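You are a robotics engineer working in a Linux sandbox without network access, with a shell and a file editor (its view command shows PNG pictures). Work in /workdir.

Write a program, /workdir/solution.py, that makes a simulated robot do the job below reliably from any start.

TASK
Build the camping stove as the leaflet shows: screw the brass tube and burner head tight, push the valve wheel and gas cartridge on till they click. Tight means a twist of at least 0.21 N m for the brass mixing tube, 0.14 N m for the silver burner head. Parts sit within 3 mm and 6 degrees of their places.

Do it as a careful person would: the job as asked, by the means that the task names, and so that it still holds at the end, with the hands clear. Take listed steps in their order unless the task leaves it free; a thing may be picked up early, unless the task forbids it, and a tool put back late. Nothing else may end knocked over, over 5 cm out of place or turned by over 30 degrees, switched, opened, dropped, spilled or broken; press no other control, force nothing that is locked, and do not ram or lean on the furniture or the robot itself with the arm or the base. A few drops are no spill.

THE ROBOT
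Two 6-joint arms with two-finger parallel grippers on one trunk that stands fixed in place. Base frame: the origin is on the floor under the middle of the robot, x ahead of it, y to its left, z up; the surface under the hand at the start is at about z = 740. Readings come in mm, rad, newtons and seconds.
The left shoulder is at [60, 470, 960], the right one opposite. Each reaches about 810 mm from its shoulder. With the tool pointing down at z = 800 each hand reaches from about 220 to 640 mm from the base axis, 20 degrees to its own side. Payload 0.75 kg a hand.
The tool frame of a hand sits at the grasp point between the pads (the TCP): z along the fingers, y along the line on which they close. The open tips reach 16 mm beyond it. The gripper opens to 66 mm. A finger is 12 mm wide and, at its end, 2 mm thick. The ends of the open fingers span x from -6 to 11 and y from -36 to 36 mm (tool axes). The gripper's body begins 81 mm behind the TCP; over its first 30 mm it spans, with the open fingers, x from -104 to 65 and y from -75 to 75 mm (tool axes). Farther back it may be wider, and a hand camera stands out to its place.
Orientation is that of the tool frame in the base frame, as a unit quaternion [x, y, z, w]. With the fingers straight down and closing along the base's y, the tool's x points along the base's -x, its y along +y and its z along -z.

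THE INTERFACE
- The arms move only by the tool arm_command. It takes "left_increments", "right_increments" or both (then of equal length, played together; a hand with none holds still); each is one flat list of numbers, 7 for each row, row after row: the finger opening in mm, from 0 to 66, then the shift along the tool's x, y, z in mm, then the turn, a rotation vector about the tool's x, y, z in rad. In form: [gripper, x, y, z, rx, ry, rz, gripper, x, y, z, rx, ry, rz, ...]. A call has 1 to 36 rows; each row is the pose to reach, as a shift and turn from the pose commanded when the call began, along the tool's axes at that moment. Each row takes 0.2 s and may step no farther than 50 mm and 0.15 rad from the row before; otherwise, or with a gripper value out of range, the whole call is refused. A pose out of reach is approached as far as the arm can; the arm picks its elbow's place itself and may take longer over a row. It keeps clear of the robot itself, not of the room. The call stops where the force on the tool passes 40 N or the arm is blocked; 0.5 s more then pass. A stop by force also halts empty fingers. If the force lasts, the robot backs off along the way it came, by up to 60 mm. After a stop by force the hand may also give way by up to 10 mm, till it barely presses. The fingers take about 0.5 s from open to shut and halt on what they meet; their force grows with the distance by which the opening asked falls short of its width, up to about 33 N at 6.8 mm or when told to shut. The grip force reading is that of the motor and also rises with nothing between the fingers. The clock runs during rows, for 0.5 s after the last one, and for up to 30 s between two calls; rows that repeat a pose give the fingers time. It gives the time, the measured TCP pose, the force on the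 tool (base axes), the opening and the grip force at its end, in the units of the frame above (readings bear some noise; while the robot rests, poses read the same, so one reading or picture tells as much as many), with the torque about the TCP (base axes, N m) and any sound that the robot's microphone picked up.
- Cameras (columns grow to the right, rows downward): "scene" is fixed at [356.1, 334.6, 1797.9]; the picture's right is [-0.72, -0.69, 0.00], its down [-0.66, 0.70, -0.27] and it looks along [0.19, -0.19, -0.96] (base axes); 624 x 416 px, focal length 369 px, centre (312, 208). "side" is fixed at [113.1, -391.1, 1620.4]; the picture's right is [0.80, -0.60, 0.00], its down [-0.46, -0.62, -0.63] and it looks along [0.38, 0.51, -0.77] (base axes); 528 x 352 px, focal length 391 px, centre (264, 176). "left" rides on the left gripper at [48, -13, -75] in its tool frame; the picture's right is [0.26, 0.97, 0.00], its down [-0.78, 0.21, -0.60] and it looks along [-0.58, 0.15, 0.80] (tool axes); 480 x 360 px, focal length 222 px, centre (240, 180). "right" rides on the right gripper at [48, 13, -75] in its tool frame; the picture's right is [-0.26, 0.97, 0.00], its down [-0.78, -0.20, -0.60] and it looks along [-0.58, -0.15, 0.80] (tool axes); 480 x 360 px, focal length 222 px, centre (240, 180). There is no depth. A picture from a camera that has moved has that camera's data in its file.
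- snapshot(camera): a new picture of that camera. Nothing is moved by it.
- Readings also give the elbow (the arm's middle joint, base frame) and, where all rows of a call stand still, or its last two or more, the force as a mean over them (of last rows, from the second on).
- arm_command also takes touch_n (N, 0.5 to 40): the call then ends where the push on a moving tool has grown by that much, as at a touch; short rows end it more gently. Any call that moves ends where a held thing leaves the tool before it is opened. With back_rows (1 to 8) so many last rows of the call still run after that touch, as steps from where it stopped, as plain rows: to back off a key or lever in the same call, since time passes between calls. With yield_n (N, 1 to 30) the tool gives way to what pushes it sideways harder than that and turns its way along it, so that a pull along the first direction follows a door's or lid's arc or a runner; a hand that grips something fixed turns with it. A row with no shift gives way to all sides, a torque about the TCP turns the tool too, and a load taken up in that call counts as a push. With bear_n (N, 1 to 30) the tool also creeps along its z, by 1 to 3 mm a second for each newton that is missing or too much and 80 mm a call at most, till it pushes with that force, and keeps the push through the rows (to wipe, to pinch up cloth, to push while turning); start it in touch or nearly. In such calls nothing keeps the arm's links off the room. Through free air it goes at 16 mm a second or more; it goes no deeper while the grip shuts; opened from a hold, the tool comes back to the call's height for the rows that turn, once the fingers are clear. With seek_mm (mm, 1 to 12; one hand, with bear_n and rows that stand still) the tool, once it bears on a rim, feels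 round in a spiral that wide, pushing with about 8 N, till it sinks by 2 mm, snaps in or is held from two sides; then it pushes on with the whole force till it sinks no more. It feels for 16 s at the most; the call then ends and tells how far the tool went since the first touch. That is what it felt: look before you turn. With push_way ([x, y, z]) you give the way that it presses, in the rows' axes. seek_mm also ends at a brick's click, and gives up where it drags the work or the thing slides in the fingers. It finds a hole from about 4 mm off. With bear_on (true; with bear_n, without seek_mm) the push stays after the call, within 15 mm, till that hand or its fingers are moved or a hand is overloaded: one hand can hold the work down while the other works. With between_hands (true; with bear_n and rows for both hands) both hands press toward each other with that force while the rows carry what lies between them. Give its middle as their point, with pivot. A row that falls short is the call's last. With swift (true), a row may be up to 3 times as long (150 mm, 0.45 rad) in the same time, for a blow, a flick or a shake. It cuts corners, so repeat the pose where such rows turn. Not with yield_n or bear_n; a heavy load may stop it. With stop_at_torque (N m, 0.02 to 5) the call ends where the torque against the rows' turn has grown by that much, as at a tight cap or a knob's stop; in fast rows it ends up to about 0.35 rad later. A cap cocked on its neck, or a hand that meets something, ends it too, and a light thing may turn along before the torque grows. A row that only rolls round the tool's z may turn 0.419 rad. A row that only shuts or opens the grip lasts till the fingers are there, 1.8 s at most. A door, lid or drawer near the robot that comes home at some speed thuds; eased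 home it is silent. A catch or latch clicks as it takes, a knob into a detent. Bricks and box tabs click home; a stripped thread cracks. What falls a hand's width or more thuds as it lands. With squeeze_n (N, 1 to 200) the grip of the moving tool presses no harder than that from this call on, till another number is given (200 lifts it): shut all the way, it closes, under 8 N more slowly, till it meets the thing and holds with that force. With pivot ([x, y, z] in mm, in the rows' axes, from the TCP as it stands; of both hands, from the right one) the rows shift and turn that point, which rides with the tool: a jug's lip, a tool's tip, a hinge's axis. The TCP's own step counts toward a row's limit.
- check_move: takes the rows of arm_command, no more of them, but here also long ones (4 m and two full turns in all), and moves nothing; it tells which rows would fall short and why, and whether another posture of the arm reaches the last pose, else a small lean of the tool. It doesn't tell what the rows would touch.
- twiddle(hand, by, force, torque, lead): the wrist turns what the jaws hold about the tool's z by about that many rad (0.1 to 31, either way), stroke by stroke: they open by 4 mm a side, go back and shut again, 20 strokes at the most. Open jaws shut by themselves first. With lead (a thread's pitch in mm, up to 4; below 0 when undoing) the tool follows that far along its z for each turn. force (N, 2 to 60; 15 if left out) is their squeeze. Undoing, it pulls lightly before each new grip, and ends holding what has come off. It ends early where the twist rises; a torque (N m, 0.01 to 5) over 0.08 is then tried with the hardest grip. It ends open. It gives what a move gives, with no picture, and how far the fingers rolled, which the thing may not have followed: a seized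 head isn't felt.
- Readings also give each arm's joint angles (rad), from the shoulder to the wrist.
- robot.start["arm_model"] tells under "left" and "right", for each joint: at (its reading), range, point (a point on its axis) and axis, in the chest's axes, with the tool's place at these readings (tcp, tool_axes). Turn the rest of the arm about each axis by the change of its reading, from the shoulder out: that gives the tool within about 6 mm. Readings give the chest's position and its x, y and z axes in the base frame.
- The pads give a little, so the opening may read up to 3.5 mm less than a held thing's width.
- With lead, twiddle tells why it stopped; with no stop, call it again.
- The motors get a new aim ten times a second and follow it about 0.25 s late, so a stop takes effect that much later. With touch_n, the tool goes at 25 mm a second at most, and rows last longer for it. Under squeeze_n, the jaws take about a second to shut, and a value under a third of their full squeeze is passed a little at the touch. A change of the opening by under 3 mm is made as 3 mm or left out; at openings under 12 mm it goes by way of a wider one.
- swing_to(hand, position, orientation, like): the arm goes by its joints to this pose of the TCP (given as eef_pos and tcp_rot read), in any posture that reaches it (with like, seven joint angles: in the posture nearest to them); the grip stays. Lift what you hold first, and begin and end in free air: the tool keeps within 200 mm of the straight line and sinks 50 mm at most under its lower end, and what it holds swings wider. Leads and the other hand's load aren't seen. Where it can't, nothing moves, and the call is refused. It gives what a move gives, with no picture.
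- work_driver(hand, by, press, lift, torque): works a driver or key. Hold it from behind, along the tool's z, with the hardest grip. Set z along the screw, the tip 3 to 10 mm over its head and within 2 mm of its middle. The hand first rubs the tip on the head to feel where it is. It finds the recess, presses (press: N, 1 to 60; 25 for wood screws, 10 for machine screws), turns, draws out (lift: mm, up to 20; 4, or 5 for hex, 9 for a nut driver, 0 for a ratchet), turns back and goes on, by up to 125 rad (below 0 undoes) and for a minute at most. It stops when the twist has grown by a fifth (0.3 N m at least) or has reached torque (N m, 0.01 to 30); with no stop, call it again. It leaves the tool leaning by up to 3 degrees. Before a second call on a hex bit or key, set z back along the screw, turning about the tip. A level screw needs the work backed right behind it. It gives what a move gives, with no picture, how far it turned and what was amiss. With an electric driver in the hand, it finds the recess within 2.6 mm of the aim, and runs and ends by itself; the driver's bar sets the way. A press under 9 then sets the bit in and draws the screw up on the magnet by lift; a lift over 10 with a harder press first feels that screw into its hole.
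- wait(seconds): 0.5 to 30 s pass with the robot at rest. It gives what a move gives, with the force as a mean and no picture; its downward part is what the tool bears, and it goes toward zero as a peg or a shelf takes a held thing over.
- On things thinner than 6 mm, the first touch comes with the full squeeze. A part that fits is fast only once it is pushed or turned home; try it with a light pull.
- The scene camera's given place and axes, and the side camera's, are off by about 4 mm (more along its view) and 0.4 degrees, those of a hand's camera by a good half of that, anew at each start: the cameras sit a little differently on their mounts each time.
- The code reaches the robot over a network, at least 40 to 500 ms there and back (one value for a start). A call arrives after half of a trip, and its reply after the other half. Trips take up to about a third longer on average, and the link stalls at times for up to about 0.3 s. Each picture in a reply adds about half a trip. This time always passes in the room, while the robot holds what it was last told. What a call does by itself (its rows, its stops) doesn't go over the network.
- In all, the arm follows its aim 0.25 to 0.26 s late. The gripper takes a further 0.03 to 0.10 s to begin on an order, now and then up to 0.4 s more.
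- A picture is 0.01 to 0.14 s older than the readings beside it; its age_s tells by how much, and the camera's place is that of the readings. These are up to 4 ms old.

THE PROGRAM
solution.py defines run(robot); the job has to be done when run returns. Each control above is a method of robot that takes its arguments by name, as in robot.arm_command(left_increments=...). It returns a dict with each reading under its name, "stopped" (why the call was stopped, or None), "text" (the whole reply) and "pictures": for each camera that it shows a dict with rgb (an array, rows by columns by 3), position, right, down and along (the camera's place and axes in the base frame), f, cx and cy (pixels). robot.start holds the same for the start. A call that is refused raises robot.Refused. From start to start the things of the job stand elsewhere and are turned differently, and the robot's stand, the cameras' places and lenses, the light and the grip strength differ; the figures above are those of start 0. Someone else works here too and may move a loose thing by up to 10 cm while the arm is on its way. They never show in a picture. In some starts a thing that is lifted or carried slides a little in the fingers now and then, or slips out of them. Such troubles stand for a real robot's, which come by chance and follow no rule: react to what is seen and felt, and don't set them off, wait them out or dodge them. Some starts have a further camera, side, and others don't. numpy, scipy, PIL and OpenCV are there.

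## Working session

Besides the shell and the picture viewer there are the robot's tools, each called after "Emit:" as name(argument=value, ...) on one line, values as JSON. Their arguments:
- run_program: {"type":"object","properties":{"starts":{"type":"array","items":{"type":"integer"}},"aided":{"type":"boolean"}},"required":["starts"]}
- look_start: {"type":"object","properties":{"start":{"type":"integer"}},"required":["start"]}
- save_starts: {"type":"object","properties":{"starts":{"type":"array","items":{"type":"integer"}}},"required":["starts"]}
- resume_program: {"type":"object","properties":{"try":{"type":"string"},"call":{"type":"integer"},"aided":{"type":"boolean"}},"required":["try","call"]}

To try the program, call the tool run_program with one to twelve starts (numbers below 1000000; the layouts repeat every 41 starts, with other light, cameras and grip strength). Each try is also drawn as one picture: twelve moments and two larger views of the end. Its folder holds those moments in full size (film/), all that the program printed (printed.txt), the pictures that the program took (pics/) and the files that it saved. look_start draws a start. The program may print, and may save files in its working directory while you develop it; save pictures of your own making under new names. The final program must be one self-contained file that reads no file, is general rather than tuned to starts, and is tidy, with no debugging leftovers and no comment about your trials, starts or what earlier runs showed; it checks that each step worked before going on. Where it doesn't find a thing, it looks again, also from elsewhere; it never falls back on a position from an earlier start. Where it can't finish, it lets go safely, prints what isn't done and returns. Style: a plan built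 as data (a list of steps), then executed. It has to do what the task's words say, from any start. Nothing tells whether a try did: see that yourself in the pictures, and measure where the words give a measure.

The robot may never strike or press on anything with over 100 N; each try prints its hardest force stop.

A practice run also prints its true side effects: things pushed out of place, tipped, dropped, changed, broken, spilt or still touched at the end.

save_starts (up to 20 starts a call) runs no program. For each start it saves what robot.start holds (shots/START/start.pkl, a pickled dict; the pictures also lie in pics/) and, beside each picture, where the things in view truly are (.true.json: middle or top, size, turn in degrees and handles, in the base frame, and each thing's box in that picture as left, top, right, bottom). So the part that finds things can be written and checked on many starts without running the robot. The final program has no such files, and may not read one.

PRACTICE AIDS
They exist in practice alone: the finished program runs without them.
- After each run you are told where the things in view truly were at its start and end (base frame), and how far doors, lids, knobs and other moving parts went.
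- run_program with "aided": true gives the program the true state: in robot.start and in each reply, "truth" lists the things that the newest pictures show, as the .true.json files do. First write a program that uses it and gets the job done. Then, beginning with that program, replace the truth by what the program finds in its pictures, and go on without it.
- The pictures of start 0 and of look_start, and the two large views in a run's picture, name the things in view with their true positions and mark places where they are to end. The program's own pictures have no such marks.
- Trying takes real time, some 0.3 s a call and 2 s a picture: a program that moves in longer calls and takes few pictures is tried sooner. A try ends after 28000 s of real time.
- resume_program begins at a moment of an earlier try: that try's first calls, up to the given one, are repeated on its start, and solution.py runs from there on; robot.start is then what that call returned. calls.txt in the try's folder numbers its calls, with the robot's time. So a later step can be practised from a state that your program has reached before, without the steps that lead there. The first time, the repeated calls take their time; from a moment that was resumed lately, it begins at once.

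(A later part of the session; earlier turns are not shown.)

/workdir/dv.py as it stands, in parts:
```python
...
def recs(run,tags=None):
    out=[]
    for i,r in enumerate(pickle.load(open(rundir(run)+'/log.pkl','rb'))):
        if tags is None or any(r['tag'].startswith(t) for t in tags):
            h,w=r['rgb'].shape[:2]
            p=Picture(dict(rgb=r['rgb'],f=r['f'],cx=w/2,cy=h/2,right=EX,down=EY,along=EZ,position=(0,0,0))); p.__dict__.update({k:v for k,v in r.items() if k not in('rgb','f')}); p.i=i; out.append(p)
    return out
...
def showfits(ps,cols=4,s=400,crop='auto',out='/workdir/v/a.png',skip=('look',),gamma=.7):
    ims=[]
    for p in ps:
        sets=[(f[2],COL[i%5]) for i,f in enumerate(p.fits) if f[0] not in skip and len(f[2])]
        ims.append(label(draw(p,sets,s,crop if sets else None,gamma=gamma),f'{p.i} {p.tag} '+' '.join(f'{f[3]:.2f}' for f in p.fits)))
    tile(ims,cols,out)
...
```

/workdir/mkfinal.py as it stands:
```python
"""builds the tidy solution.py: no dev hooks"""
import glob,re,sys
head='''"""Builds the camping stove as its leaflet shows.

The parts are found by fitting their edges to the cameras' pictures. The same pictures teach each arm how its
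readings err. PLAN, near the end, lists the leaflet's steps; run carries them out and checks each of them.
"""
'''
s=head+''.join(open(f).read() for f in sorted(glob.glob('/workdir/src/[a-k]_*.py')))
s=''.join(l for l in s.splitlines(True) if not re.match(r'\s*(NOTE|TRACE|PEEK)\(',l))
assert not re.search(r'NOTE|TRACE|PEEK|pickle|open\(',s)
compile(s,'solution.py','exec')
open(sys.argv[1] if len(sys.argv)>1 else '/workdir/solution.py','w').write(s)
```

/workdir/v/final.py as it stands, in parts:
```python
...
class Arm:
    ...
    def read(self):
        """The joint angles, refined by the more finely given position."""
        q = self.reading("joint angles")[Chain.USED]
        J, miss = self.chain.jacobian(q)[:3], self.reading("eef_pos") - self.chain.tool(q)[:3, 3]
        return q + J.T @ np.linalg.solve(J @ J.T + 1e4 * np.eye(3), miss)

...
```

Emit:
run_program(starts=[824,857,823,862,866,869,872,876,880,883,887,899])

```text
start 824: the program ran to its end; ended at 2813 s after 1075 calls; force stops 0; side effects: none; picture: runs/057_start824/film.png
truly, at the start (base frame, mm): black slotted dish middle [539.0, -312.0, 763.0], turned 70.0 degrees; steel pot arm middle [474.0, 439.0, 789.0], turned 0.0 degrees; steel pot arm middle [474.0, 389.0, 789.0], turned 0.0 degrees; steel pot arm middle [474.0, 339.0, 789.0], turned 0.0 degrees; gold wind petal middle [608.0, 474.0, 784.0], turned 0.0 degrees; gold wind petal middle [608.0, 434.0, 784.0], turned 0.0 degrees; gold wind petal middle [608.0, 394.0, 784.0], turned 0.0 degrees; gold wind petal middle [608.0, 354.0, 784.0], turned 0.0 degrees; gold wind petal middle [608.0, 314.0, 784.0], turned 0.0 degrees; gold wind petal middle [608.0, 274.0, 784.0], turned 0.0 degrees; brass mixing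 tube middle [708.0, 136.0, 772.0], turned 81.0 degrees; silver burner head middle [491.0, -47.0, 762.0], turned 96.0 degrees; black valve wheel middle [406.0, 7.0, 763.0], turned -39.0 degrees; blue gas cartridge middle [673.0, -83.0, 787.0], turned -180.0 degrees; orange stove body middle [558.0, 116.0, 786.0], turned -90.0 degrees; stove board middle [558.0, 90.0, 753.0], turned -90.0 degrees
truly, at the end (base frame, mm): black slotted dish middle [514.0, 137.0, 801.0], turned 34.0 degrees; steel pot arm middle [473.0, 109.0, 831.0], turned -146.0 degrees; steel pot arm middle [510.0, 187.0, 831.0], turned 94.0 degrees; steel pot arm middle [558.0, 116.0, 831.0], turned -25.0 degrees; gold wind petal middle [540.0, 192.0, 825.0], turned -26.0 degrees; gold wind petal middle [575.0, 142.0, 825.0], turned -86.0 degrees; gold wind petal middle [479.0, 187.0, 825.0], turned 34.0 degrees; gold wind petal middle [453.0, 132.0, 825.0], turned -86.0 degrees; gold wind petal middle [487.0, 82.0, 825.0], turned -26.0 degrees; gold wind petal middle [548.0, 87.0, 825.0], turned -146.0 degrees; brass mixing tube middle [514.0, 137.0, 823.0], turned 22.0 degrees; silver burner head middle [514.0, 137.0, 838.0], turned 94.0 degrees; black valve wheel middle [522.0, 43.0, 816.0], turned -29.0 degrees; blue gas cartridge middle [530.0, -68.0, 788.0], turned -176.0 degrees; green hiking shorts middle [629.0, -593.0, 773.0], its own corners (two of the hem, then the upper outer ends) [[581.0, -583.0, 741.0], [587.0, -700.0, 741.0], [696.0, -714.0, 745.0], [722.0, -565.0, 743.0]], the middle of its top edge [650.0, -669.0, 741.0], 19% lying open
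Trying again: the stove had stuck aslant in its nest.
The stove is built.

start 857: the program ran to its end; ended at 1952 s after 798 calls; force stops 0; side effects: none; picture: runs/057_start857/film.png
truly, at the start (base frame, mm): black slotted dish middle [437.0, -316.0, 763.0], turned 14.0 degrees; steel pot arm middle [324.0, 439.0, 789.0], turned 0.0 degrees; steel pot arm middle [324.0, 389.0, 789.0], turned 0.0 degrees; steel pot arm middle [324.0, 339.0, 789.0], turned 0.0 degrees; gold wind petal middle [458.0, 474.0, 784.0], turned 0.0 degrees; gold wind petal middle [458.0, 434.0, 784.0], turned 0.0 degrees; gold wind petal middle [458.0, 394.0, 784.0], turned 0.0 degrees; gold wind petal middle [458.0, 354.0, 784.0], turned 0.0 degrees; gold wind petal middle [458.0, 314.0, 784.0], turned 0.0 degrees; gold wind petal middle [458.0, 274.0, 784.0], turned 0.0 degrees; brass mixing tube middle [501.0, 80.0, 772.0], turned -12.0 degrees; silver burner head middle [273.0, 129.0, 762.0], turned -13.0 degrees; black valve wheel middle [392.0, -179.0, 763.0], turned 143.0 degrees; blue gas cartridge middle [523.0, -83.0, 787.0], turned -180.0 degrees; orange stove body middle [408.0, 116.0, 786.0], turned -90.0 degrees; stove board middle [408.0, 90.0, 753.0], turned -90.0 degrees
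truly, at the end (base frame, mm): black slotted dish middle [409.0, 149.0, 801.0], turned 149.0 degrees; steel pot arm middle [364.0, 127.0, 831.0], turned -151.0 degrees; steel pot arm middle [409.0, 199.0, 831.0], turned 89.0 degrees; steel pot arm middle [452.0, 126.0, 831.0], turned -31.0 degrees; gold wind petal middle [440.0, 202.0, 825.0], turned -31.0 degrees; gold wind petal middle [469.0, 148.0, 825.0], turned -91.0 degrees; gold wind petal middle [379.0, 202.0, 825.0], turned 29.0 degrees; gold wind petal middle [348.0, 151.0, 825.0], turned -91.0 degrees; gold wind petal middle [377.0, 97.0, 825.0], turned -31.0 degrees; gold wind petal middle [438.0, 96.0, 825.0], turned 29.0 degrees; brass mixing tube middle [408.0, 150.0, 823.0], turned -9.0 degrees; silver burner head middle [408.0, 150.0, 838.0], turned -6.0 degrees; black valve wheel middle [407.0, 56.0, 816.0], turned -140.0 degrees; blue gas cartridge middle [405.0, -56.0, 788.0], turned 30.0 degrees; green hiking shorts middle [479.0, -593.0, 773.0], its own corners (two of the hem, then the upper outer ends) [[431.0, -583.0, 741.0], [437.0, -700.0, 741.0], [546.0, -714.0, 745.0], [572.0, -565.0, 743.0]], the middle of its top edge [500.0, -669.0, 741.0], 19% lying open
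Trying again: the dish isn't where it was.
Trying again: the dish slipped out of the left hand.
The stove is built.

start 823: the program ran to its end; ended at 2788 s after 1053 calls; force stops 0; side effects: none; picture: runs/057_start823/film.png
truly, at the start (base frame, mm): black slotted dish middle [515.0, -339.0, 763.0], turned -46.0 degrees; steel pot arm middle [424.0, 389.0, 789.0], turned 0.0 degrees; steel pot arm middle [424.0, 339.0, 789.0], turned 0.0 degrees; steel pot arm middle [424.0, 289.0, 789.0], turned 0.0 degrees; gold wind petal middle [558.0, 424.0, 784.0], turned 0.0 degrees; gold wind petal middle [558.0, 384.0, 784.0], turned 0.0 degrees; gold wind petal middle [558.0, 344.0, 784.0], turned 0.0 degrees; gold wind petal middle [558.0, 304.0, 784.0], turned 0.0 degrees; gold wind petal middle [558.0, 264.0, 784.0], turned 0.0 degrees; gold wind petal middle [558.0, 224.0, 784.0], turned 0.0 degrees; brass mixing tube middle [606.0, 70.0, 772.0], turned 18.0 degrees; silver burner head middle [519.0, -145.0, 762.0], turned -55.0 degrees; black valve wheel middle [392.0, 3.0, 763.0], turned 154.0 degrees; blue gas cartridge middle [623.0, -133.0, 787.0], turned -180.0 degrees; orange stove body middle [508.0, 66.0, 786.0], turned -90.0 degrees; stove board middle [508.0, 40.0, 753.0], turned -90.0 degrees
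truly, at the end (base frame, mm): black slotted dish middle [463.0, 86.0, 801.0], turned 35.0 degrees; steel pot arm middle [423.0, 58.0, 831.0], turned -145.0 degrees; steel pot arm middle [457.0, 135.0, 831.0], turned 95.0 degrees; steel pot arm middle [508.0, 65.0, 831.0], turned -25.0 degrees; gold wind petal middle [489.0, 141.0, 825.0], turned -25.0 degrees; gold wind petal middle [524.0, 92.0, 825.0], turned -85.0 degrees; gold wind petal middle [429.0, 136.0, 825.0], turned -145.0 degrees; gold wind petal middle [403.0, 81.0, 825.0], turned -85.0 degrees; gold wind petal middle [438.0, 31.0, 825.0], turned -25.0 degrees; gold wind petal middle [498.0, 37.0, 825.0], turned -145.0 degrees; brass mixing tube middle [464.0, 86.0, 823.0], turned -7.0 degrees; silver burner head middle [464.0, 86.0, 838.0], turned 9.0 degrees; black valve wheel middle [472.0, -8.0, 816.0], turned 157.0 degrees; blue gas cartridge middle [484.0, -119.0, 788.0], turned 31.0 degrees; green hiking shorts middle [579.0, -643.0, 773.0], its own corners (two of the hem, then the upper outer ends) [[531.0, -633.0, 741.0], [537.0, -750.0, 741.0], [646.0, -764.0, 745.0], [672.0, -615.0, 743.0]], the middle of its top edge [600.0, -719.0, 741.0], 19% lying open
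Trying again: the dish doesn't come down on the board.
The stove is built.

start 862: the program ran to its end; ended at 2736 s after 1091 calls; force stops 0; side effects: none; picture: runs/057_start862/film.png
truly, at the start (base frame, mm): black slotted dish middle [454.0, -247.0, 763.0], turned 103.0 degrees; steel pot arm middle [474.0, 489.0, 789.0], turned 0.0 degrees; steel pot arm middle [474.0, 439.0, 789.0], turned 0.0 degrees; steel pot arm middle [474.0, 389.0, 789.0], turned 0.0 degrees; gold wind petal middle [608.0, 524.0, 784.0], turned 0.0 degrees; gold wind petal middle [608.0, 484.0, 784.0], turned 0.0 degrees; gold wind petal middle [608.0, 444.0, 784.0], turned 0.0 degrees; gold wind petal middle [608.0, 404.0, 784.0], turned 0.0 degrees; gold wind petal middle [608.0, 364.0, 784.0], turned 0.0 degrees; gold wind petal middle [608.0, 324.0, 784.0], turned 0.0 degrees; brass mixing tube middle [400.0, -40.0, 772.0], turned -145.0 degrees; silver burner head middle [516.0, -91.0, 762.0], turned 102.0 degrees; black valve wheel middle [576.0, -31.0, 763.0], turned 126.0 degrees; blue gas cartridge middle [673.0, -33.0, 787.0], turned -180.0 degrees; orange stove body middle [558.0, 166.0, 786.0], turned -90.0 degrees; stove board middle [558.0, 140.0, 753.0], turned -90.0 degrees
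truly, at the end (base frame, mm): black slotted dish middle [515.0, 187.0, 801.0], turned 34.0 degrees; steel pot arm middle [473.0, 160.0, 831.0], turned -146.0 degrees; steel pot arm middle [513.0, 237.0, 831.0], turned 94.0 degrees; steel pot arm middle [559.0, 165.0, 831.0], turned -26.0 degrees; gold wind petal middle [541.0, 242.0, 825.0], turned -26.0 degrees; gold wind petal middle [575.0, 192.0, 825.0], turned -86.0 degrees; gold wind petal middle [481.0, 238.0, 825.0], turned 34.0 degrees; gold wind petal middle [454.0, 183.0, 825.0], turned -86.0 degrees; gold wind petal middle [488.0, 133.0, 825.0], turned -26.0 degrees; gold wind petal middle [549.0, 137.0, 825.0], turned -146.0 degrees; brass mixing tube middle [514.0, 187.0, 823.0], turned -126.0 degrees; silver burner head middle [514.0, 187.0, 838.0], turned 135.0 degrees; black valve wheel middle [522.0, 94.0, 816.0], turned 147.0 degrees; blue gas cartridge middle [529.0, -18.0, 788.0], turned -176.0 degrees; green hiking shorts middle [629.0, -543.0, 773.0], its own corners (two of the hem, then the upper outer ends) [[581.0, -533.0, 741.0], [587.0, -650.0, 741.0], [696.0, -664.0, 745.0], [722.0, -515.0, 743.0]], the middle of its top edge [650.0, -619.0, 741.0], 19% lying open
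Trying again: the wheel isn't where it was.
Trying again: the stove had stuck aslant in its nest.
Trying again: the petal 6 has slid in the fingers.
The stove is built.

start 866: the program ran to its end; ended at 2612 s after 1069 calls; force stops 0; side effects: none; picture: runs/057_start866/film.png
truly, at the start (base frame, mm): black slotted dish middle [553.0, -306.0, 762.0], turned -139.0 degrees; steel pot arm middle [474.0, 489.0, 789.0], turned 0.0 degrees; steel pot arm middle [474.0, 439.0, 789.0], turned 0.0 degrees; steel pot arm middle [474.0, 389.0, 789.0], turned 0.0 degrees; gold wind petal middle [608.0, 524.0, 784.0], turned 0.0 degrees; gold wind petal middle [608.0, 484.0, 784.0], turned 0.0 degrees; gold wind petal middle [608.0, 444.0, 784.0], turned 0.0 degrees; gold wind petal middle [608.0, 404.0, 784.0], turned 0.0 degrees; gold wind petal middle [608.0, 364.0, 784.0], turned 0.0 degrees; gold wind petal middle [608.0, 324.0, 784.0], turned 0.0 degrees; brass mixing tube middle [438.0, 83.0, 772.0], turned -144.0 degrees; silver burner head middle [496.0, 34.0, 762.0], turned -88.0 degrees; black valve wheel middle [585.0, -26.0, 763.0], turned -179.0 degrees; blue gas cartridge middle [673.0, -33.0, 787.0], turned -180.0 degrees; orange stove body middle [558.0, 167.0, 786.0], turned -90.0 degrees
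truly, at the end (base frame, mm): black slotted dish middle [515.0, 186.0, 801.0], turned -85.0 degrees; steel pot arm middle [476.0, 156.0, 831.0], turned -145.0 degrees; steel pot arm middle [511.0, 236.0, 831.0], turned 95.0 degrees; steel pot arm middle [560.0, 165.0, 831.0], turned -25.0 degrees; gold wind petal middle [541.0, 241.0, 825.0], turned -25.0 degrees; gold wind petal middle [576.0, 192.0, 825.0], turned -85.0 degrees; gold wind petal middle [480.0, 236.0, 825.0], turned 35.0 degrees; gold wind petal middle [455.0, 181.0, 825.0], turned -85.0 degrees; gold wind petal middle [489.0, 131.0, 825.0], turned -25.0 degrees; gold wind petal middle [550.0, 137.0, 825.0], turned -145.0 degrees; brass mixing tube middle [515.0, 186.0, 823.0], turned -123.0 degrees; silver burner head middle [515.0, 186.0, 838.0], turned -61.0 degrees; black valve wheel middle [522.0, 93.0, 816.0], turned 147.0 degrees; blue gas cartridge middle [532.0, -19.0, 788.0], turned -175.0 degrees; green hiking shorts middle [629.0, -543.0, 773.0], its own corners (two of the hem, then the upper outer ends) [[581.0, -533.0, 741.0], [587.0, -650.0, 741.0], [696.0, -664.0, 745.0], [722.0, -515.0, 743.0]], the middle of its top edge [650.0, -619.0, 741.0], 19% lying open
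Trying again: the wheel isn't where it was.
Trying again: the pot arm 3 doesn't go into its seat.
Trying again: the petal 3 doesn't go into its seat.
Trying again: the petal 6 has slid in the fingers.
The stove is built.

start 869: the program ran to its end; ended at 2833 s after 1162 calls; force stops 0; side effects: none; picture: runs/057_start869/film.png
truly, at the start (base frame, mm): black slotted dish middle [476.0, -485.0, 763.0], turned 84.0 degrees; steel pot arm middle [424.0, 289.0, 789.0], turned 0.0 degrees; steel pot arm middle [424.0, 239.0, 789.0], turned 0.0 degrees; steel pot arm middle [424.0, 189.0, 789.0], turned 0.0 degrees; gold wind petal middle [558.0, 324.0, 784.0], turned 0.0 degrees; gold wind petal middle [558.0, 284.0, 784.0], turned 0.0 degrees; gold wind petal middle [558.0, 244.0, 784.0], turned 0.0 degrees; gold wind petal middle [558.0, 204.0, 784.0], turned 0.0 degrees; gold wind petal middle [558.0, 164.0, 784.0], turned 0.0 degrees; gold wind petal middle [558.0, 124.0, 784.0], turned 0.0 degrees; brass mixing tube middle [377.0, -6.0, 772.0], turned 68.0 degrees; silver burner head middle [408.0, -83.0, 762.0], turned -163.0 degrees; black valve wheel middle [520.0, -167.0, 763.0], turned -139.0 degrees; blue gas cartridge middle [623.0, -233.0, 787.0], turned -180.0 degrees; orange stove body middle [508.0, -34.0, 786.0], turned -90.0 degrees; stove board middle [508.0, -60.0, 753.0], turned -90.0 degrees
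truly, at the end (base frame, mm): black slotted dish middle [463.0, -11.0, 801.0], turned 35.0 degrees; steel pot arm middle [423.0, -39.0, 831.0], turned -145.0 degrees; steel pot arm middle [459.0, 38.0, 831.0], turned 95.0 degrees; steel pot arm middle [508.0, -32.0, 831.0], turned -25.0 degrees; gold wind petal middle [489.0, 44.0, 825.0], turned -25.0 degrees; gold wind petal middle [524.0, -6.0, 825.0], turned -85.0 degrees; gold wind petal middle [429.0, 39.0, 825.0], turned -145.0 degrees; gold wind petal middle [403.0, -16.0, 825.0], turned -85.0 degrees; gold wind petal middle [437.0, -65.0, 825.0], turned -25.0 degrees; gold wind petal middle [498.0, -61.0, 825.0], turned -145.0 degrees; brass mixing tube middle [463.0, -11.0, 823.0], turned 22.0 degrees; silver burner head middle [463.0, -11.0, 838.0], turned 164.0 degrees; black valve wheel middle [471.0, -104.0, 816.0], turned -133.0 degrees; blue gas cartridge middle [484.0, -216.0, 788.0], turned -173.0 degrees
The stove is built.

start 872: the program ran to its end; ended at 2554 s after 920 calls; force stops 0; side effects: none; picture: runs/057_start872/film.png
truly, at the start (base frame, mm): black slotted dish middle [497.0, -391.0, 763.0], turned -117.0 degrees; steel pot arm middle [424.0, 389.0, 789.0], turned 0.0 degrees; steel pot arm middle [424.0, 339.0, 789.0], turned 0.0 degrees; steel pot arm middle [424.0, 289.0, 789.0], turned 0.0 degrees; gold wind petal middle [558.0, 424.0, 784.0], turned 0.0 degrees; gold wind petal middle [558.0, 384.0, 784.0], turned 0.0 degrees; gold wind petal middle [558.0, 344.0, 784.0], turned 0.0 degrees; gold wind petal middle [558.0, 304.0, 784.0], turned 0.0 degrees; gold wind petal middle [558.0, 264.0, 784.0], turned 0.0 degrees; gold wind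 petal middle [558.0, 224.0, 784.0], turned 0.0 degrees; brass mixing tube middle [546.0, -83.0, 772.0], turned -56.0 degrees; silver burner head middle [354.0, -116.0, 762.0], turned -162.0 degrees; black valve wheel middle [408.0, 41.0, 763.0], turned 89.0 degrees; blue gas cartridge middle [623.0, -133.0, 787.0], turned -180.0 degrees; orange stove body middle [508.0, 66.0, 786.0], turned -90.0 degrees; stove board middle [508.0, 40.0, 753.0], turned -90.0 degrees
truly, at the end (base frame, mm): black slotted dish middle [464.0, 86.0, 801.0], turned 36.0 degrees; steel pot arm middle [424.0, 57.0, 831.0], turned -144.0 degrees; steel pot arm middle [461.0, 136.0, 831.0], turned 96.0 degrees; steel pot arm middle [509.0, 67.0, 831.0], turned -23.0 degrees; gold wind petal middle [489.0, 142.0, 825.0], turned -24.0 degrees; gold wind petal middle [524.0, 93.0, 825.0], turned -84.0 degrees; gold wind petal middle [428.0, 135.0, 825.0], turned -144.0 degrees; gold wind petal middle [404.0, 80.0, 825.0], turned -84.0 degrees; gold wind petal middle [440.0, 31.0, 825.0], turned -24.0 degrees; gold wind petal middle [500.0, 37.0, 825.0], turned -144.0 degrees; brass mixing tube middle [464.0, 86.0, 823.0], turned -26.0 degrees; silver burner head middle [464.0, 86.0, 838.0], turned -129.0 degrees; black valve wheel middle [472.0, -7.0, 816.0], turned 83.0 degrees; blue gas cartridge middle [486.0, -118.0, 788.0], turned 10.0 degrees; green hiking shorts middle [579.0, -643.0, 773.0], its own corners (two of the hem, then the upper outer ends) [[531.0, -633.0, 741.0], [537.0, -750.0, 741.0], [646.0, -764.0, 745.0], [672.0, -615.0, 743.0]], the middle of its top edge [600.0, -719.0, 741.0], 19% lying open
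Trying again: the petal 6 has slid in the fingers.
The stove is built.

start 876: the program ran to its end; ended at 2027 s after 863 calls; force stops 0; side effects: none; picture: runs/057_start876/film.png
truly, at the start (base frame, mm): black slotted dish middle [431.0, -276.0, 763.0], turned -152.0 degrees; steel pot arm middle [324.0, 439.0, 789.0], turned 0.0 degrees; steel pot arm middle [324.0, 389.0, 789.0], turned 0.0 degrees; steel pot arm middle [324.0, 339.0, 789.0], turned 0.0 degrees; gold wind petal middle [458.0, 474.0, 784.0], turned 0.0 degrees; gold wind petal middle [458.0, 434.0, 784.0], turned 0.0 degrees; gold wind petal middle [458.0, 394.0, 784.0], turned 0.0 degrees; gold wind petal middle [458.0, 354.0, 784.0], turned 0.0 degrees; gold wind petal middle [458.0, 314.0, 784.0], turned 0.0 degrees; gold wind petal middle [458.0, 274.0, 784.0], turned 0.0 degrees; brass mixing tube middle [352.0, -150.0, 772.0], turned -23.0 degrees; silver burner head middle [319.0, 68.0, 762.0], turned 174.0 degrees; black valve wheel middle [431.0, -70.0, 763.0], turned 19.0 degrees; blue gas cartridge middle [523.0, -83.0, 787.0], turned -180.0 degrees; stove board middle [408.0, 90.0, 753.0], turned -90.0 degrees; orange stove body middle [408.0, 116.0, 786.0], turned -90.0 degrees
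truly, at the end (base frame, mm): black slotted dish middle [408.0, 150.0, 801.0], turned -90.0 degrees; steel pot arm middle [364.0, 127.0, 831.0], turned -150.0 degrees; steel pot arm middle [409.0, 199.0, 831.0], turned 89.0 degrees; steel pot arm middle [450.0, 123.0, 831.0], turned -30.0 degrees; gold wind petal middle [439.0, 203.0, 825.0], turned -30.0 degrees; gold wind petal middle [469.0, 150.0, 825.0], turned -90.0 degrees; gold wind petal middle [378.0, 203.0, 825.0], turned 30.0 degrees; gold wind petal middle [347.0, 150.0, 825.0], turned -90.0 degrees; gold wind petal middle [377.0, 98.0, 825.0], turned -30.0 degrees; gold wind petal middle [438.0, 97.0, 825.0], turned 30.0 degrees; brass mixing tube middle [409.0, 150.0, 823.0], turned -9.0 degrees; silver burner head middle [409.0, 150.0, 838.0], turned -164.0 degrees; black valve wheel middle [408.0, 56.0, 816.0], turned 34.0 degrees; blue gas cartridge middle [408.0, -56.0, 788.0], turned 17.0 degrees; green hiking shorts middle [479.0, -593.0, 773.0], its own corners (two of the hem, then the upper outer ends) [[431.0, -583.0, 741.0], [437.0, -700.0, 741.0], [546.0, -714.0, 745.0], [572.0, -565.0, 743.0]], the middle of its top edge [500.0, -669.0, 741.0], 19% lying open
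Trying again: the stove had stuck aslant in its nest.
The stove is built.

start 880: the program ran to its end; ended at 2966 s after 1099 calls; force stops 1, the hardest at 47 N; side effects: none; picture: runs/057_start880/film.png
truly, at the start (base frame, mm): black slotted dish middle [324.0, -411.0, 763.0], turned -68.0 degrees; steel pot arm middle [374.0, 289.0, 789.0], turned 0.0 degrees; steel pot arm middle [374.0, 239.0, 789.0], turned 0.0 degrees; steel pot arm middle [374.0, 189.0, 789.0], turned 0.0 degrees; gold wind petal middle [508.0, 324.0, 784.0], turned 0.0 degrees; gold wind petal middle [508.0, 284.0, 784.0], turned 0.0 degrees; gold wind petal middle [508.0, 244.0, 784.0], turned 0.0 degrees; gold wind petal middle [508.0, 204.0, 784.0], turned 0.0 degrees; gold wind petal middle [508.0, 164.0, 784.0], turned 0.0 degrees; gold wind petal middle [508.0, 124.0, 784.0], turned 0.0 degrees; brass mixing tube middle [351.0, -112.0, 772.0], turned -78.0 degrees; silver burner head middle [369.0, -290.0, 762.0], turned 90.0 degrees; black valve wheel middle [439.0, -256.0, 763.0], turned -155.0 degrees; blue gas cartridge middle [573.0, -233.0, 787.0], turned -180.0 degrees; orange stove body middle [458.0, -34.0, 786.0], turned -90.0 degrees; stove board middle [458.0, -60.0, 753.0], turned -90.0 degrees
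truly, at the end (base frame, mm): black slotted dish middle [459.0, 0.0, 801.0], turned 150.0 degrees; steel pot arm middle [417.0, -26.0, 831.0], turned -150.0 degrees; steel pot arm middle [459.0, 49.0, 831.0], turned 91.0 degrees; steel pot arm middle [502.0, -25.0, 831.0], turned -31.0 degrees; gold wind petal middle [489.0, 53.0, 825.0], turned -30.0 degrees; gold wind petal middle [520.0, 0.0, 825.0], turned -90.0 degrees; gold wind petal middle [429.0, 52.0, 825.0], turned -150.0 degrees; gold wind petal middle [398.0, 0.0, 825.0], turned -90.0 degrees; gold wind petal middle [429.0, -53.0, 825.0], turned -30.0 degrees; gold wind petal middle [489.0, -53.0, 825.0], turned -150.0 degrees; brass mixing tube middle [459.0, 0.0, 823.0], turned -144.0 degrees; silver burner head middle [459.0, 0.0, 838.0], turned 38.0 degrees; black valve wheel middle [459.0, -94.0, 816.0], turned -111.0 degrees; blue gas cartridge middle [459.0, -205.0, 788.0], turned 1.0 degrees; green hiking shorts middle [529.0, -743.0, 773.0], its own corners (two of the hem, then the upper outer ends) [[481.0, -733.0, 741.0], [487.0, -850.0, 741.0], [596.0, -864.0, 745.0], [622.0, -715.0, 743.0]], the middle of its top edge [550.0, -819.0, 741.0], 19% lying open
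Trying again: the left hand was stopped: stopped in row 5 (left hand): the force on the tool passed its limit at 47 N (the readings are from after the stop); the commanded pose is now the measured one.
The stove is built.

start 883: the program ran to its end; ended at 2040 s after 768 calls; force stops 0; side effects: none; picture: runs/057_start883/film.png
truly, at the start (base frame, mm): black slotted dish middle [433.0, -395.0, 763.0], turned -60.0 degrees; steel pot arm middle [324.0, 389.0, 789.0], turned 0.0 degrees; steel pot arm middle [324.0, 339.0, 789.0], turned 0.0 degrees; steel pot arm middle [324.0, 289.0, 789.0], turned 0.0 degrees; gold wind petal middle [458.0, 424.0, 784.0], turned 0.0 degrees; gold wind petal middle [458.0, 384.0, 784.0], turned 0.0 degrees; gold wind petal middle [458.0, 344.0, 784.0], turned 0.0 degrees; gold wind petal middle [458.0, 304.0, 784.0], turned 0.0 degrees; gold wind petal middle [458.0, 264.0, 784.0], turned 0.0 degrees; gold wind petal middle [458.0, 224.0, 784.0], turned 0.0 degrees; brass mixing tube middle [314.0, -185.0, 772.0], turned 101.0 degrees; silver burner head middle [315.0, 90.0, 762.0], turned -73.0 degrees; black valve wheel middle [428.0, -78.0, 763.0], turned -97.0 degrees; blue gas cartridge middle [523.0, -133.0, 787.0], turned -180.0 degrees; orange stove body middle [408.0, 66.0, 786.0], turned -90.0 degrees; stove board middle [408.0, 40.0, 753.0], turned -90.0 degrees
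truly, at the end (base frame, mm): black slotted dish middle [408.0, 99.0, 801.0], turned 150.0 degrees; steel pot arm middle [366.0, 75.0, 831.0], turned -150.0 degrees; steel pot arm middle [408.0, 149.0, 831.0], turned 91.0 degrees; steel pot arm middle [451.0, 74.0, 831.0], turned -30.0 degrees; gold wind petal middle [439.0, 152.0, 825.0], turned -30.0 degrees; gold wind petal middle [469.0, 99.0, 825.0], turned -90.0 degrees; gold wind petal middle [378.0, 152.0, 825.0], turned -150.0 degrees; gold wind petal middle [348.0, 99.0, 825.0], turned -90.0 degrees; gold wind petal middle [378.0, 47.0, 825.0], turned -30.0 degrees; gold wind petal middle [439.0, 47.0, 825.0], turned -150.0 degrees; brass mixing tube middle [408.0, 100.0, 823.0], turned -142.0 degrees; silver burner head middle [408.0, 100.0, 838.0], turned -132.0 degrees; black valve wheel middle [408.0, 6.0, 816.0], turned -68.0 degrees; blue gas cartridge middle [410.0, -106.0, 788.0], turned 172.0 degrees; green hiking shorts middle [479.0, -643.0, 773.0], its own corners (two of the hem, then the upper outer ends) [[431.0, -633.0, 741.0], [437.0, -750.0, 741.0], [546.0, -764.0, 745.0], [572.0, -615.0, 743.0]], the middle of its top edge [500.0, -719.0, 741.0], 19% lying open
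Trying again: the stove had stuck aslant in its nest.
The stove is built.

start 887: the program ran to its end; ended at 1966 s after 823 calls; force stops 0; side effects: none; picture: runs/057_start887/film.png
truly, at the start (base frame, mm): black slotted dish middle [506.0, -251.0, 763.0], turned 172.0 degrees; steel pot arm middle [373.0, 489.0, 789.0], turned 0.0 degrees; steel pot arm middle [373.0, 439.0, 789.0], turned 0.0 degrees; steel pot arm middle [373.0, 389.0, 789.0], turned 0.0 degrees; gold wind petal middle [508.0, 524.0, 784.0], turned 0.0 degrees; gold wind petal middle [508.0, 484.0, 784.0], turned 0.0 degrees; gold wind petal middle [508.0, 444.0, 784.0], turned 0.0 degrees; gold wind petal middle [508.0, 404.0, 784.0], turned 0.0 degrees; gold wind petal middle [508.0, 364.0, 784.0], turned 0.0 degrees; gold wind petal middle [508.0, 324.0, 784.0], turned 0.0 degrees; brass mixing tube middle [303.0, -60.0, 772.0], turned 128.0 degrees; silver burner head middle [490.0, 8.0, 762.0], turned -62.0 degrees; black valve wheel middle [334.0, -129.0, 763.0], turned 21.0 degrees; blue gas cartridge middle [573.0, -33.0, 787.0], turned -180.0 degrees; stove board middle [458.0, 140.0, 753.0], turned -90.0 degrees; orange stove body middle [458.0, 167.0, 786.0], turned -90.0 degrees
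truly, at the end (base frame, mm): black slotted dish middle [458.0, 201.0, 801.0], turned 150.0 degrees; steel pot arm middle [415.0, 176.0, 831.0], turned -150.0 degrees; steel pot arm middle [458.0, 251.0, 831.0], turned 90.0 degrees; steel pot arm middle [500.0, 176.0, 831.0], turned -30.0 degrees; gold wind petal middle [489.0, 253.0, 825.0], turned -30.0 degrees; gold wind petal middle [518.0, 200.0, 825.0], turned -90.0 degrees; gold wind petal middle [428.0, 254.0, 825.0], turned 30.0 degrees; gold wind petal middle [397.0, 201.0, 825.0], turned -90.0 degrees; gold wind petal middle [427.0, 149.0, 825.0], turned -30.0 degrees; gold wind petal middle [488.0, 149.0, 825.0], turned 30.0 degrees; brass mixing tube middle [458.0, 201.0, 823.0], turned 144.0 degrees; silver burner head middle [458.0, 201.0, 838.0], turned -58.0 degrees; black valve wheel middle [457.0, 107.0, 816.0], turned 5.0 degrees; blue gas cartridge middle [457.0, -6.0, 788.0], turned 180.0 degrees; green hiking shorts middle [529.0, -542.0, 773.0], its own corners (two of the hem, then the upper outer ends) [[481.0, -532.0, 741.0], [487.0, -649.0, 741.0], [596.0, -664.0, 745.0], [622.0, -515.0, 743.0]], the middle of its top edge [551.0, -619.0, 741.0], 19% lying open; orange stove body middle [458.0, 167.0, 787.0], turned -90.0 degrees
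Trying again: the dish isn't where it was.
Trying again: the stove had stuck aslant in its nest.
Trying again: the pot arm 1 doesn't go into its seat.
The stove is built.

start 899: the program ran to its end; ended at 1515 s after 493 calls; force stops 0; side effects: none; picture: runs/057_start899/film.png
truly, at the start (base frame, mm): black slotted dish middle [381.0, -322.0, 763.0], turned -71.0 degrees; steel pot arm middle [374.0, 439.0, 789.0], turned 0.0 degrees; steel pot arm middle [374.0, 389.0, 789.0], turned 0.0 degrees; steel pot arm middle [374.0, 339.0, 789.0], turned 0.0 degrees; gold wind petal middle [508.0, 474.0, 784.0], turned 0.0 degrees; gold wind petal middle [508.0, 434.0, 784.0], turned 0.0 degrees; gold wind petal middle [508.0, 394.0, 784.0], turned 0.0 degrees; gold wind petal middle [508.0, 354.0, 784.0], turned 0.0 degrees; gold wind petal middle [508.0, 314.0, 784.0], turned 0.0 degrees; gold wind petal middle [508.0, 274.0, 784.0], turned 0.0 degrees; brass mixing tube middle [298.0, -142.0, 772.0], turned 103.0 degrees; silver burner head middle [325.0, -66.0, 762.0], turned 89.0 degrees; black valve wheel middle [355.0, -12.0, 763.0], turned 75.0 degrees; blue gas cartridge middle [573.0, -83.0, 787.0], turned -180.0 degrees; stove board middle [458.0, 90.0, 753.0], turned -90.0 degrees; orange stove body middle [458.0, 116.0, 786.0], turned -90.0 degrees
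truly, at the end (base frame, mm): black slotted dish middle [458.0, 150.0, 801.0], turned 30.0 degrees; steel pot arm middle [374.0, 437.0, 789.0], turned 0.0 degrees; steel pot arm middle [374.0, 387.0, 789.0], turned 0.0 degrees; steel pot arm middle [374.0, 337.0, 789.0], turned 0.0 degrees; gold wind petal middle [508.0, 472.0, 784.0], turned 0.0 degrees; gold wind petal middle [508.0, 432.0, 784.0], turned 0.0 degrees; gold wind petal middle [508.0, 392.0, 784.0], turned 0.0 degrees; gold wind petal middle [508.0, 352.0, 784.0], turned 0.0 degrees; gold wind petal middle [508.0, 312.0, 784.0], turned 0.0 degrees; gold wind petal middle [508.0, 272.0, 784.0], turned 0.0 degrees; brass mixing tube middle [458.0, 150.0, 823.0], turned 108.0 degrees; silver burner head middle [455.0, 153.0, 843.0], turned 115.0 degrees; black valve wheel middle [359.0, 3.0, 763.0], turned 72.0 degrees; blue gas cartridge middle [573.0, -84.0, 788.0], turned 0.0 degrees; green hiking shorts middle [529.0, -593.0, 773.0], its own corners (two of the hem, then the upper outer ends) [[481.0, -583.0, 741.0], [487.0, -700.0, 741.0], [596.0, -714.0, 745.0], [622.0, -565.0, 743.0]], the middle of its top edge [550.0, -669.0, 741.0], 19% lying open
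Trying again: the head slipped out of the left hand.
Trying again: the head isn't on its thread.
Trying again: the head isn't to be found.
Trying again: the head isn't to be found.
Trying again: the head isn't to be found.
Trying again: the head isn't to be found.
Stopping: the head isn't to be found.
Not done: head, wheel, pot arm 1, pot arm 2, pot arm 3, petal 1, petal 2, petal 3, petal 4, petal 5, petal 6, cartridge.
```

```bash
cd /workdir; python mkfinal.py; awk '/STEP head/{f=1} f' runs/057_start899/notes.txt | cut -c1-190 | head -90
```

```text
[793] STEP head
  - board n748 sup0.68 z0.2 [ 0.36 -0.2  -0.   -0.   -0.   -0.07] #54
  - board n476 sup0.70 z0.2 [ 0.09 -0.29 -0.02 -0.    0.    0.05] #55
[803] spots head [-130.   -216.      1.79] [-132.   -218.      1.79]
[803] spots wheel [-102.   -162.      1.57] [-102.   -162.      1.44] [-218.     76.      0.28] [  84.   -204.      0.26]
  r look n181 sup0.75 z0.8 [-0.03  0.28 -0.07 -0.04  0.03 -0.01] #56
  r head n108 sup0.74 z0.5 [ 0.2   0.66 -0.01  0.01  0.    0.  ] #56
  r head n115 sup0.75 z0.6 [ 0.65  1.21  0.37  2.77 -2.32 -0.  ] #56
  r head n108 sup0.74 z0.5 [ 0.2   0.66 -0.01  0.01  0.    0.  ] #56
[821] ease head 0.0 0.0
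[821] direct 0.94 stretch 483.73 tilt 10.0 lean 0.0
  l look n57 sup0.79 z1.1 [-0.25 -0.29 -0.13  0.04  0.08  0.05] #57
  l head n141 sup0.68 z1.2 [ 0.9  -0.09  0.23  0.   -0.1  -0.  ] #57
  l look n59 sup0.79 z0.9 [-0.09 -0.12 -0.01 -0.01  0.08  0.06] #58
  l head n139 sup0.71 z0.4 [ 0.16 -0.06  0.05  0.03 -0.11 -0.  ] #58
  l look n58 sup0.81 z0.6 [-0.05 -0.06  0.02 -0.    0.05  0.03] #59
  l head n139 sup0.68 z0.3 [ 0.02  0.07 -0.07 -0.07 -0.02  0.  ] #59
[865] pick left head gap 40.8 off [ 0.49  0.19  0.56 -0.02 -0.13 -0.24]
[867] lifted 17.31 40.8
[867] direct 0.0 stretch 483.09 tilt 10.14 lean 0.0
  !! call 298 arm_command t=870.4 ['stopped in row 9 (left hand): the held thing left the tool; the commanded pose is now the measured one']
[870] TROUBLE the head slipped out of the left hand
CHECKPOINT head+ call 298
[870] STEP head
  - board n747 sup0.68 z0.1 [ 0.03  0.   -0.01 -0.   -0.   -0.01] #60
  - board n477 sup0.70 z0.1 [-0.03  0.07 -0.01 -0.    0.    0.02] #61
[882] spots head
[882] spots wheel [ -98.  -148.     1.4] [ -98.   -148.      1.26] [ -86.  -178.     0.8] [ -84.   -178.      0.79]
  r look n233 sup0.71 z0.8 [ 0.12 -0.05 -0.08 -0.08  0.   -0.03] #62
  r head n80 sup0.44 z0.1 [ 0.03 -0.05 -0.02 -0.   -0.    0.  ] #62
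[907] ease head 0.13 0.03
[907] direct 0.67 stretch 484.14 tilt 10.0 lean 0.0
  l look n48 sup0.84 z0.6 [-0.05 -0.04 -0.01  0.03  0.07  0.01] #63
  l head n102 sup0.39 z0.6 [ 0.5  -0.09 -0.13 -0.01  0.02  0.  ] #63
  l look n48 sup0.85 z0.8 [-0.16 -0.09 -0.21 -0.01  0.04  0.01] #64
  l head n95 sup0.38 z0.3 [ 0.07  0.27  0.03  0.06 -0.01 -0.  ] #64
  l look n47 sup0.86 z0.4 [-0.08 -0.04 -0.08 -0.01  0.04  0.01] #65
  l head n93 sup0.37 z0.5 [ 0.14 -0.18  0.12  0.08 -0.04 -0.  ] #65
[952] pick left head gap 41.0 off [-1.1   0.37  0.32 -0.04 -0.15 -0.18]
[954] lifted 17.46 41.0
[954] direct 0.0 stretch 484.72 tilt 10.15 lean 0.0
  l look n143 sup0.73 z0.9 [-0.22 -0.16 -0.03 -0.03 -0.04 -0.03] #66
  l body n963 sup0.63 z1.7 [ 0.54 -0.35  0.06 -0.2   0.15  0.02] #66
  l body n960 sup0.63 z0.5 [ 0.4  -0.46 -0.01 -0.35  0.36  0.01] #66
  l head n109 sup0.21 z1.8 [ 0.96 -0.55  1.23  1.5   2.53 -0.  ] #66
  l head n105 sup0.24 z2.8 [  3.15  -1.79   7.54  -6.62 -11.48  -0.  ] #66
[963]   toward [0. 0.] 19 -> [-1.35  0.59 18.03 -0.28  0.15  0.13] [-0.6  0.   3.7]
[964]   toward [0. 0.] 14 -> [-0.68  1.35 13.88  0.12  0.16  0.22] [-6.6  7.4  1.1]
  l look n104 sup0.77 z0.7 [ 0.01  0.06 -0.09 -0.05  0.02  0.01] #67
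  l body n736 sup0.61 z1.1 [-0.25 -0.22  0.25 -0.04 -0.14 -0.08] #67
  l body n735 sup0.61 z0.4 [-0.07 -0.3   0.31 -0.12 -0.37 -0.11] #67
  l head n110 sup0.25 z1.8 [ 1.29 -0.54  0.92  1.36  2.29 -0.01] #67
  l head n114 sup0.31 z2.7 [-4.34  2.27  2.38  8.68 14.84 -0.01] #67
[970]   try 0 [0. 0.] [0. 0.] [-0.75 -0.09 12.29]
[972]   toward [0. 0.] 3 -> [ 0.63 -0.75  4.32 -0.34 -0.4  -0.04] [1.3 0.2 6.9]
[974]   push 5 0.0 -> [ 0.42 -0.74  4.02 -0.3  -0.39  0.25] [ 2.7 -2.3  7.2] [-0.15 -0.04  0.04]
[979] stroke left 2.88 tilt 10.0 [0.62 0.67 1.26 0.14 1.23 1.33]
  l look n192 sup0.76 z1.3 [-0.34  0.23 -0.38  0.02  0.07  0.04] #68
  l body n918 sup0.61 z1.3 [-0.26  0.45 -0.34  0.12  0.1   0.08] #68
  l body n920 sup0.61 z0.4 [-0.32  0.53 -0.38  0.22  0.2   0.09] #68
  l head n115 sup0.22 z0.5 [ 0.01  0.02 -0.69  0.03 -0.04  0.  ] #68
[984] TROUBLE the head isn't on its thread
CHECKPOINT head++ call 336
[984] STEP head
  - board n746 sup0.67 z0.1 [-0.01 -0.03 -0.01 -0.   -0.    0.02] #69
  - board n475 sup0.71 z0.1 [-0.04 -0.07 -0.02 -0.    0.    0.02] #70
[995] spots head
[995] spots wheel [ -98.   -148.      1.78] [ -98.   -148.      1.68] [-218.     78.      0.29] [-218.     42.      0.27]
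  - board n746 sup0.67 z0.1 [-0.01  0.01 -0.01 -0.   -0.    0.  ] #71
  - board n477 sup0.71 z0.1 [ 0.05 -0.01 -0.02 -0.    0.   -0.01] #72
[995] spots head
[995] spots wheel [ -98.   -148.      1.71] [ -98.   -148.      1.61] [-218.     80.      0.27] [  84.   -202.      0.25]
[995] spots head
  l look n311 sup0.78 z1.5 [-0.28 -0.29 -0.24  0.09  0.07 -0.04] #73
[1012] spots head
  l look n128 sup0.72 z0.9 [-0.06  0.02 -0.19 -0.01 -0.05  0.06] #74
[1015] spots head
  r look n103 sup0.83 z0.9 [-0.1  -0.12 -0.21  0.07 -0.01 -0.01] #75
[1035] spots head
  r look n261 sup0.78 z1.1 [ 0.04 -0.13 -0.12 -0.11  0.07 -0.02] #76
[1041] spots head
  l look n567 sup0.73 z1.0 [-0.2   0.01 -0.38  0.04  0.04 -0.  ] #77
[1063] spots head
  l look n398 sup0.72 z0.9 [ 0.18  0.09 -0.31 -0.02  0.01  0.03] #78
[1069] spots head
  l look n471 sup0.70 z1.3 [-0.16  0.32  0.05  0.08 -0.07 -0.08] #79
[1079] spots head
  l look n385 sup0.72 z1.6 [ 0.09  0.2  -0.53  0.04 -0.09  0.06] #80
[1088] spots head
[1088] TROUBLE the head isn't to be found
```

```bash
cd /workdir && cat > t69.py <<'E'
exec(open('dv.py').read())
ps={p.i:p for p in recs(sys.argv[1])}
showfits([ps[int(i)] for i in sys.argv[2:]],cols=4,s=380,skip=('look','body','dish'))
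E
OMP_NUM_THREADS=1 python t69.py 057_start899 56 59 62 63 65 66 67 68
```

```text
(no output)
```

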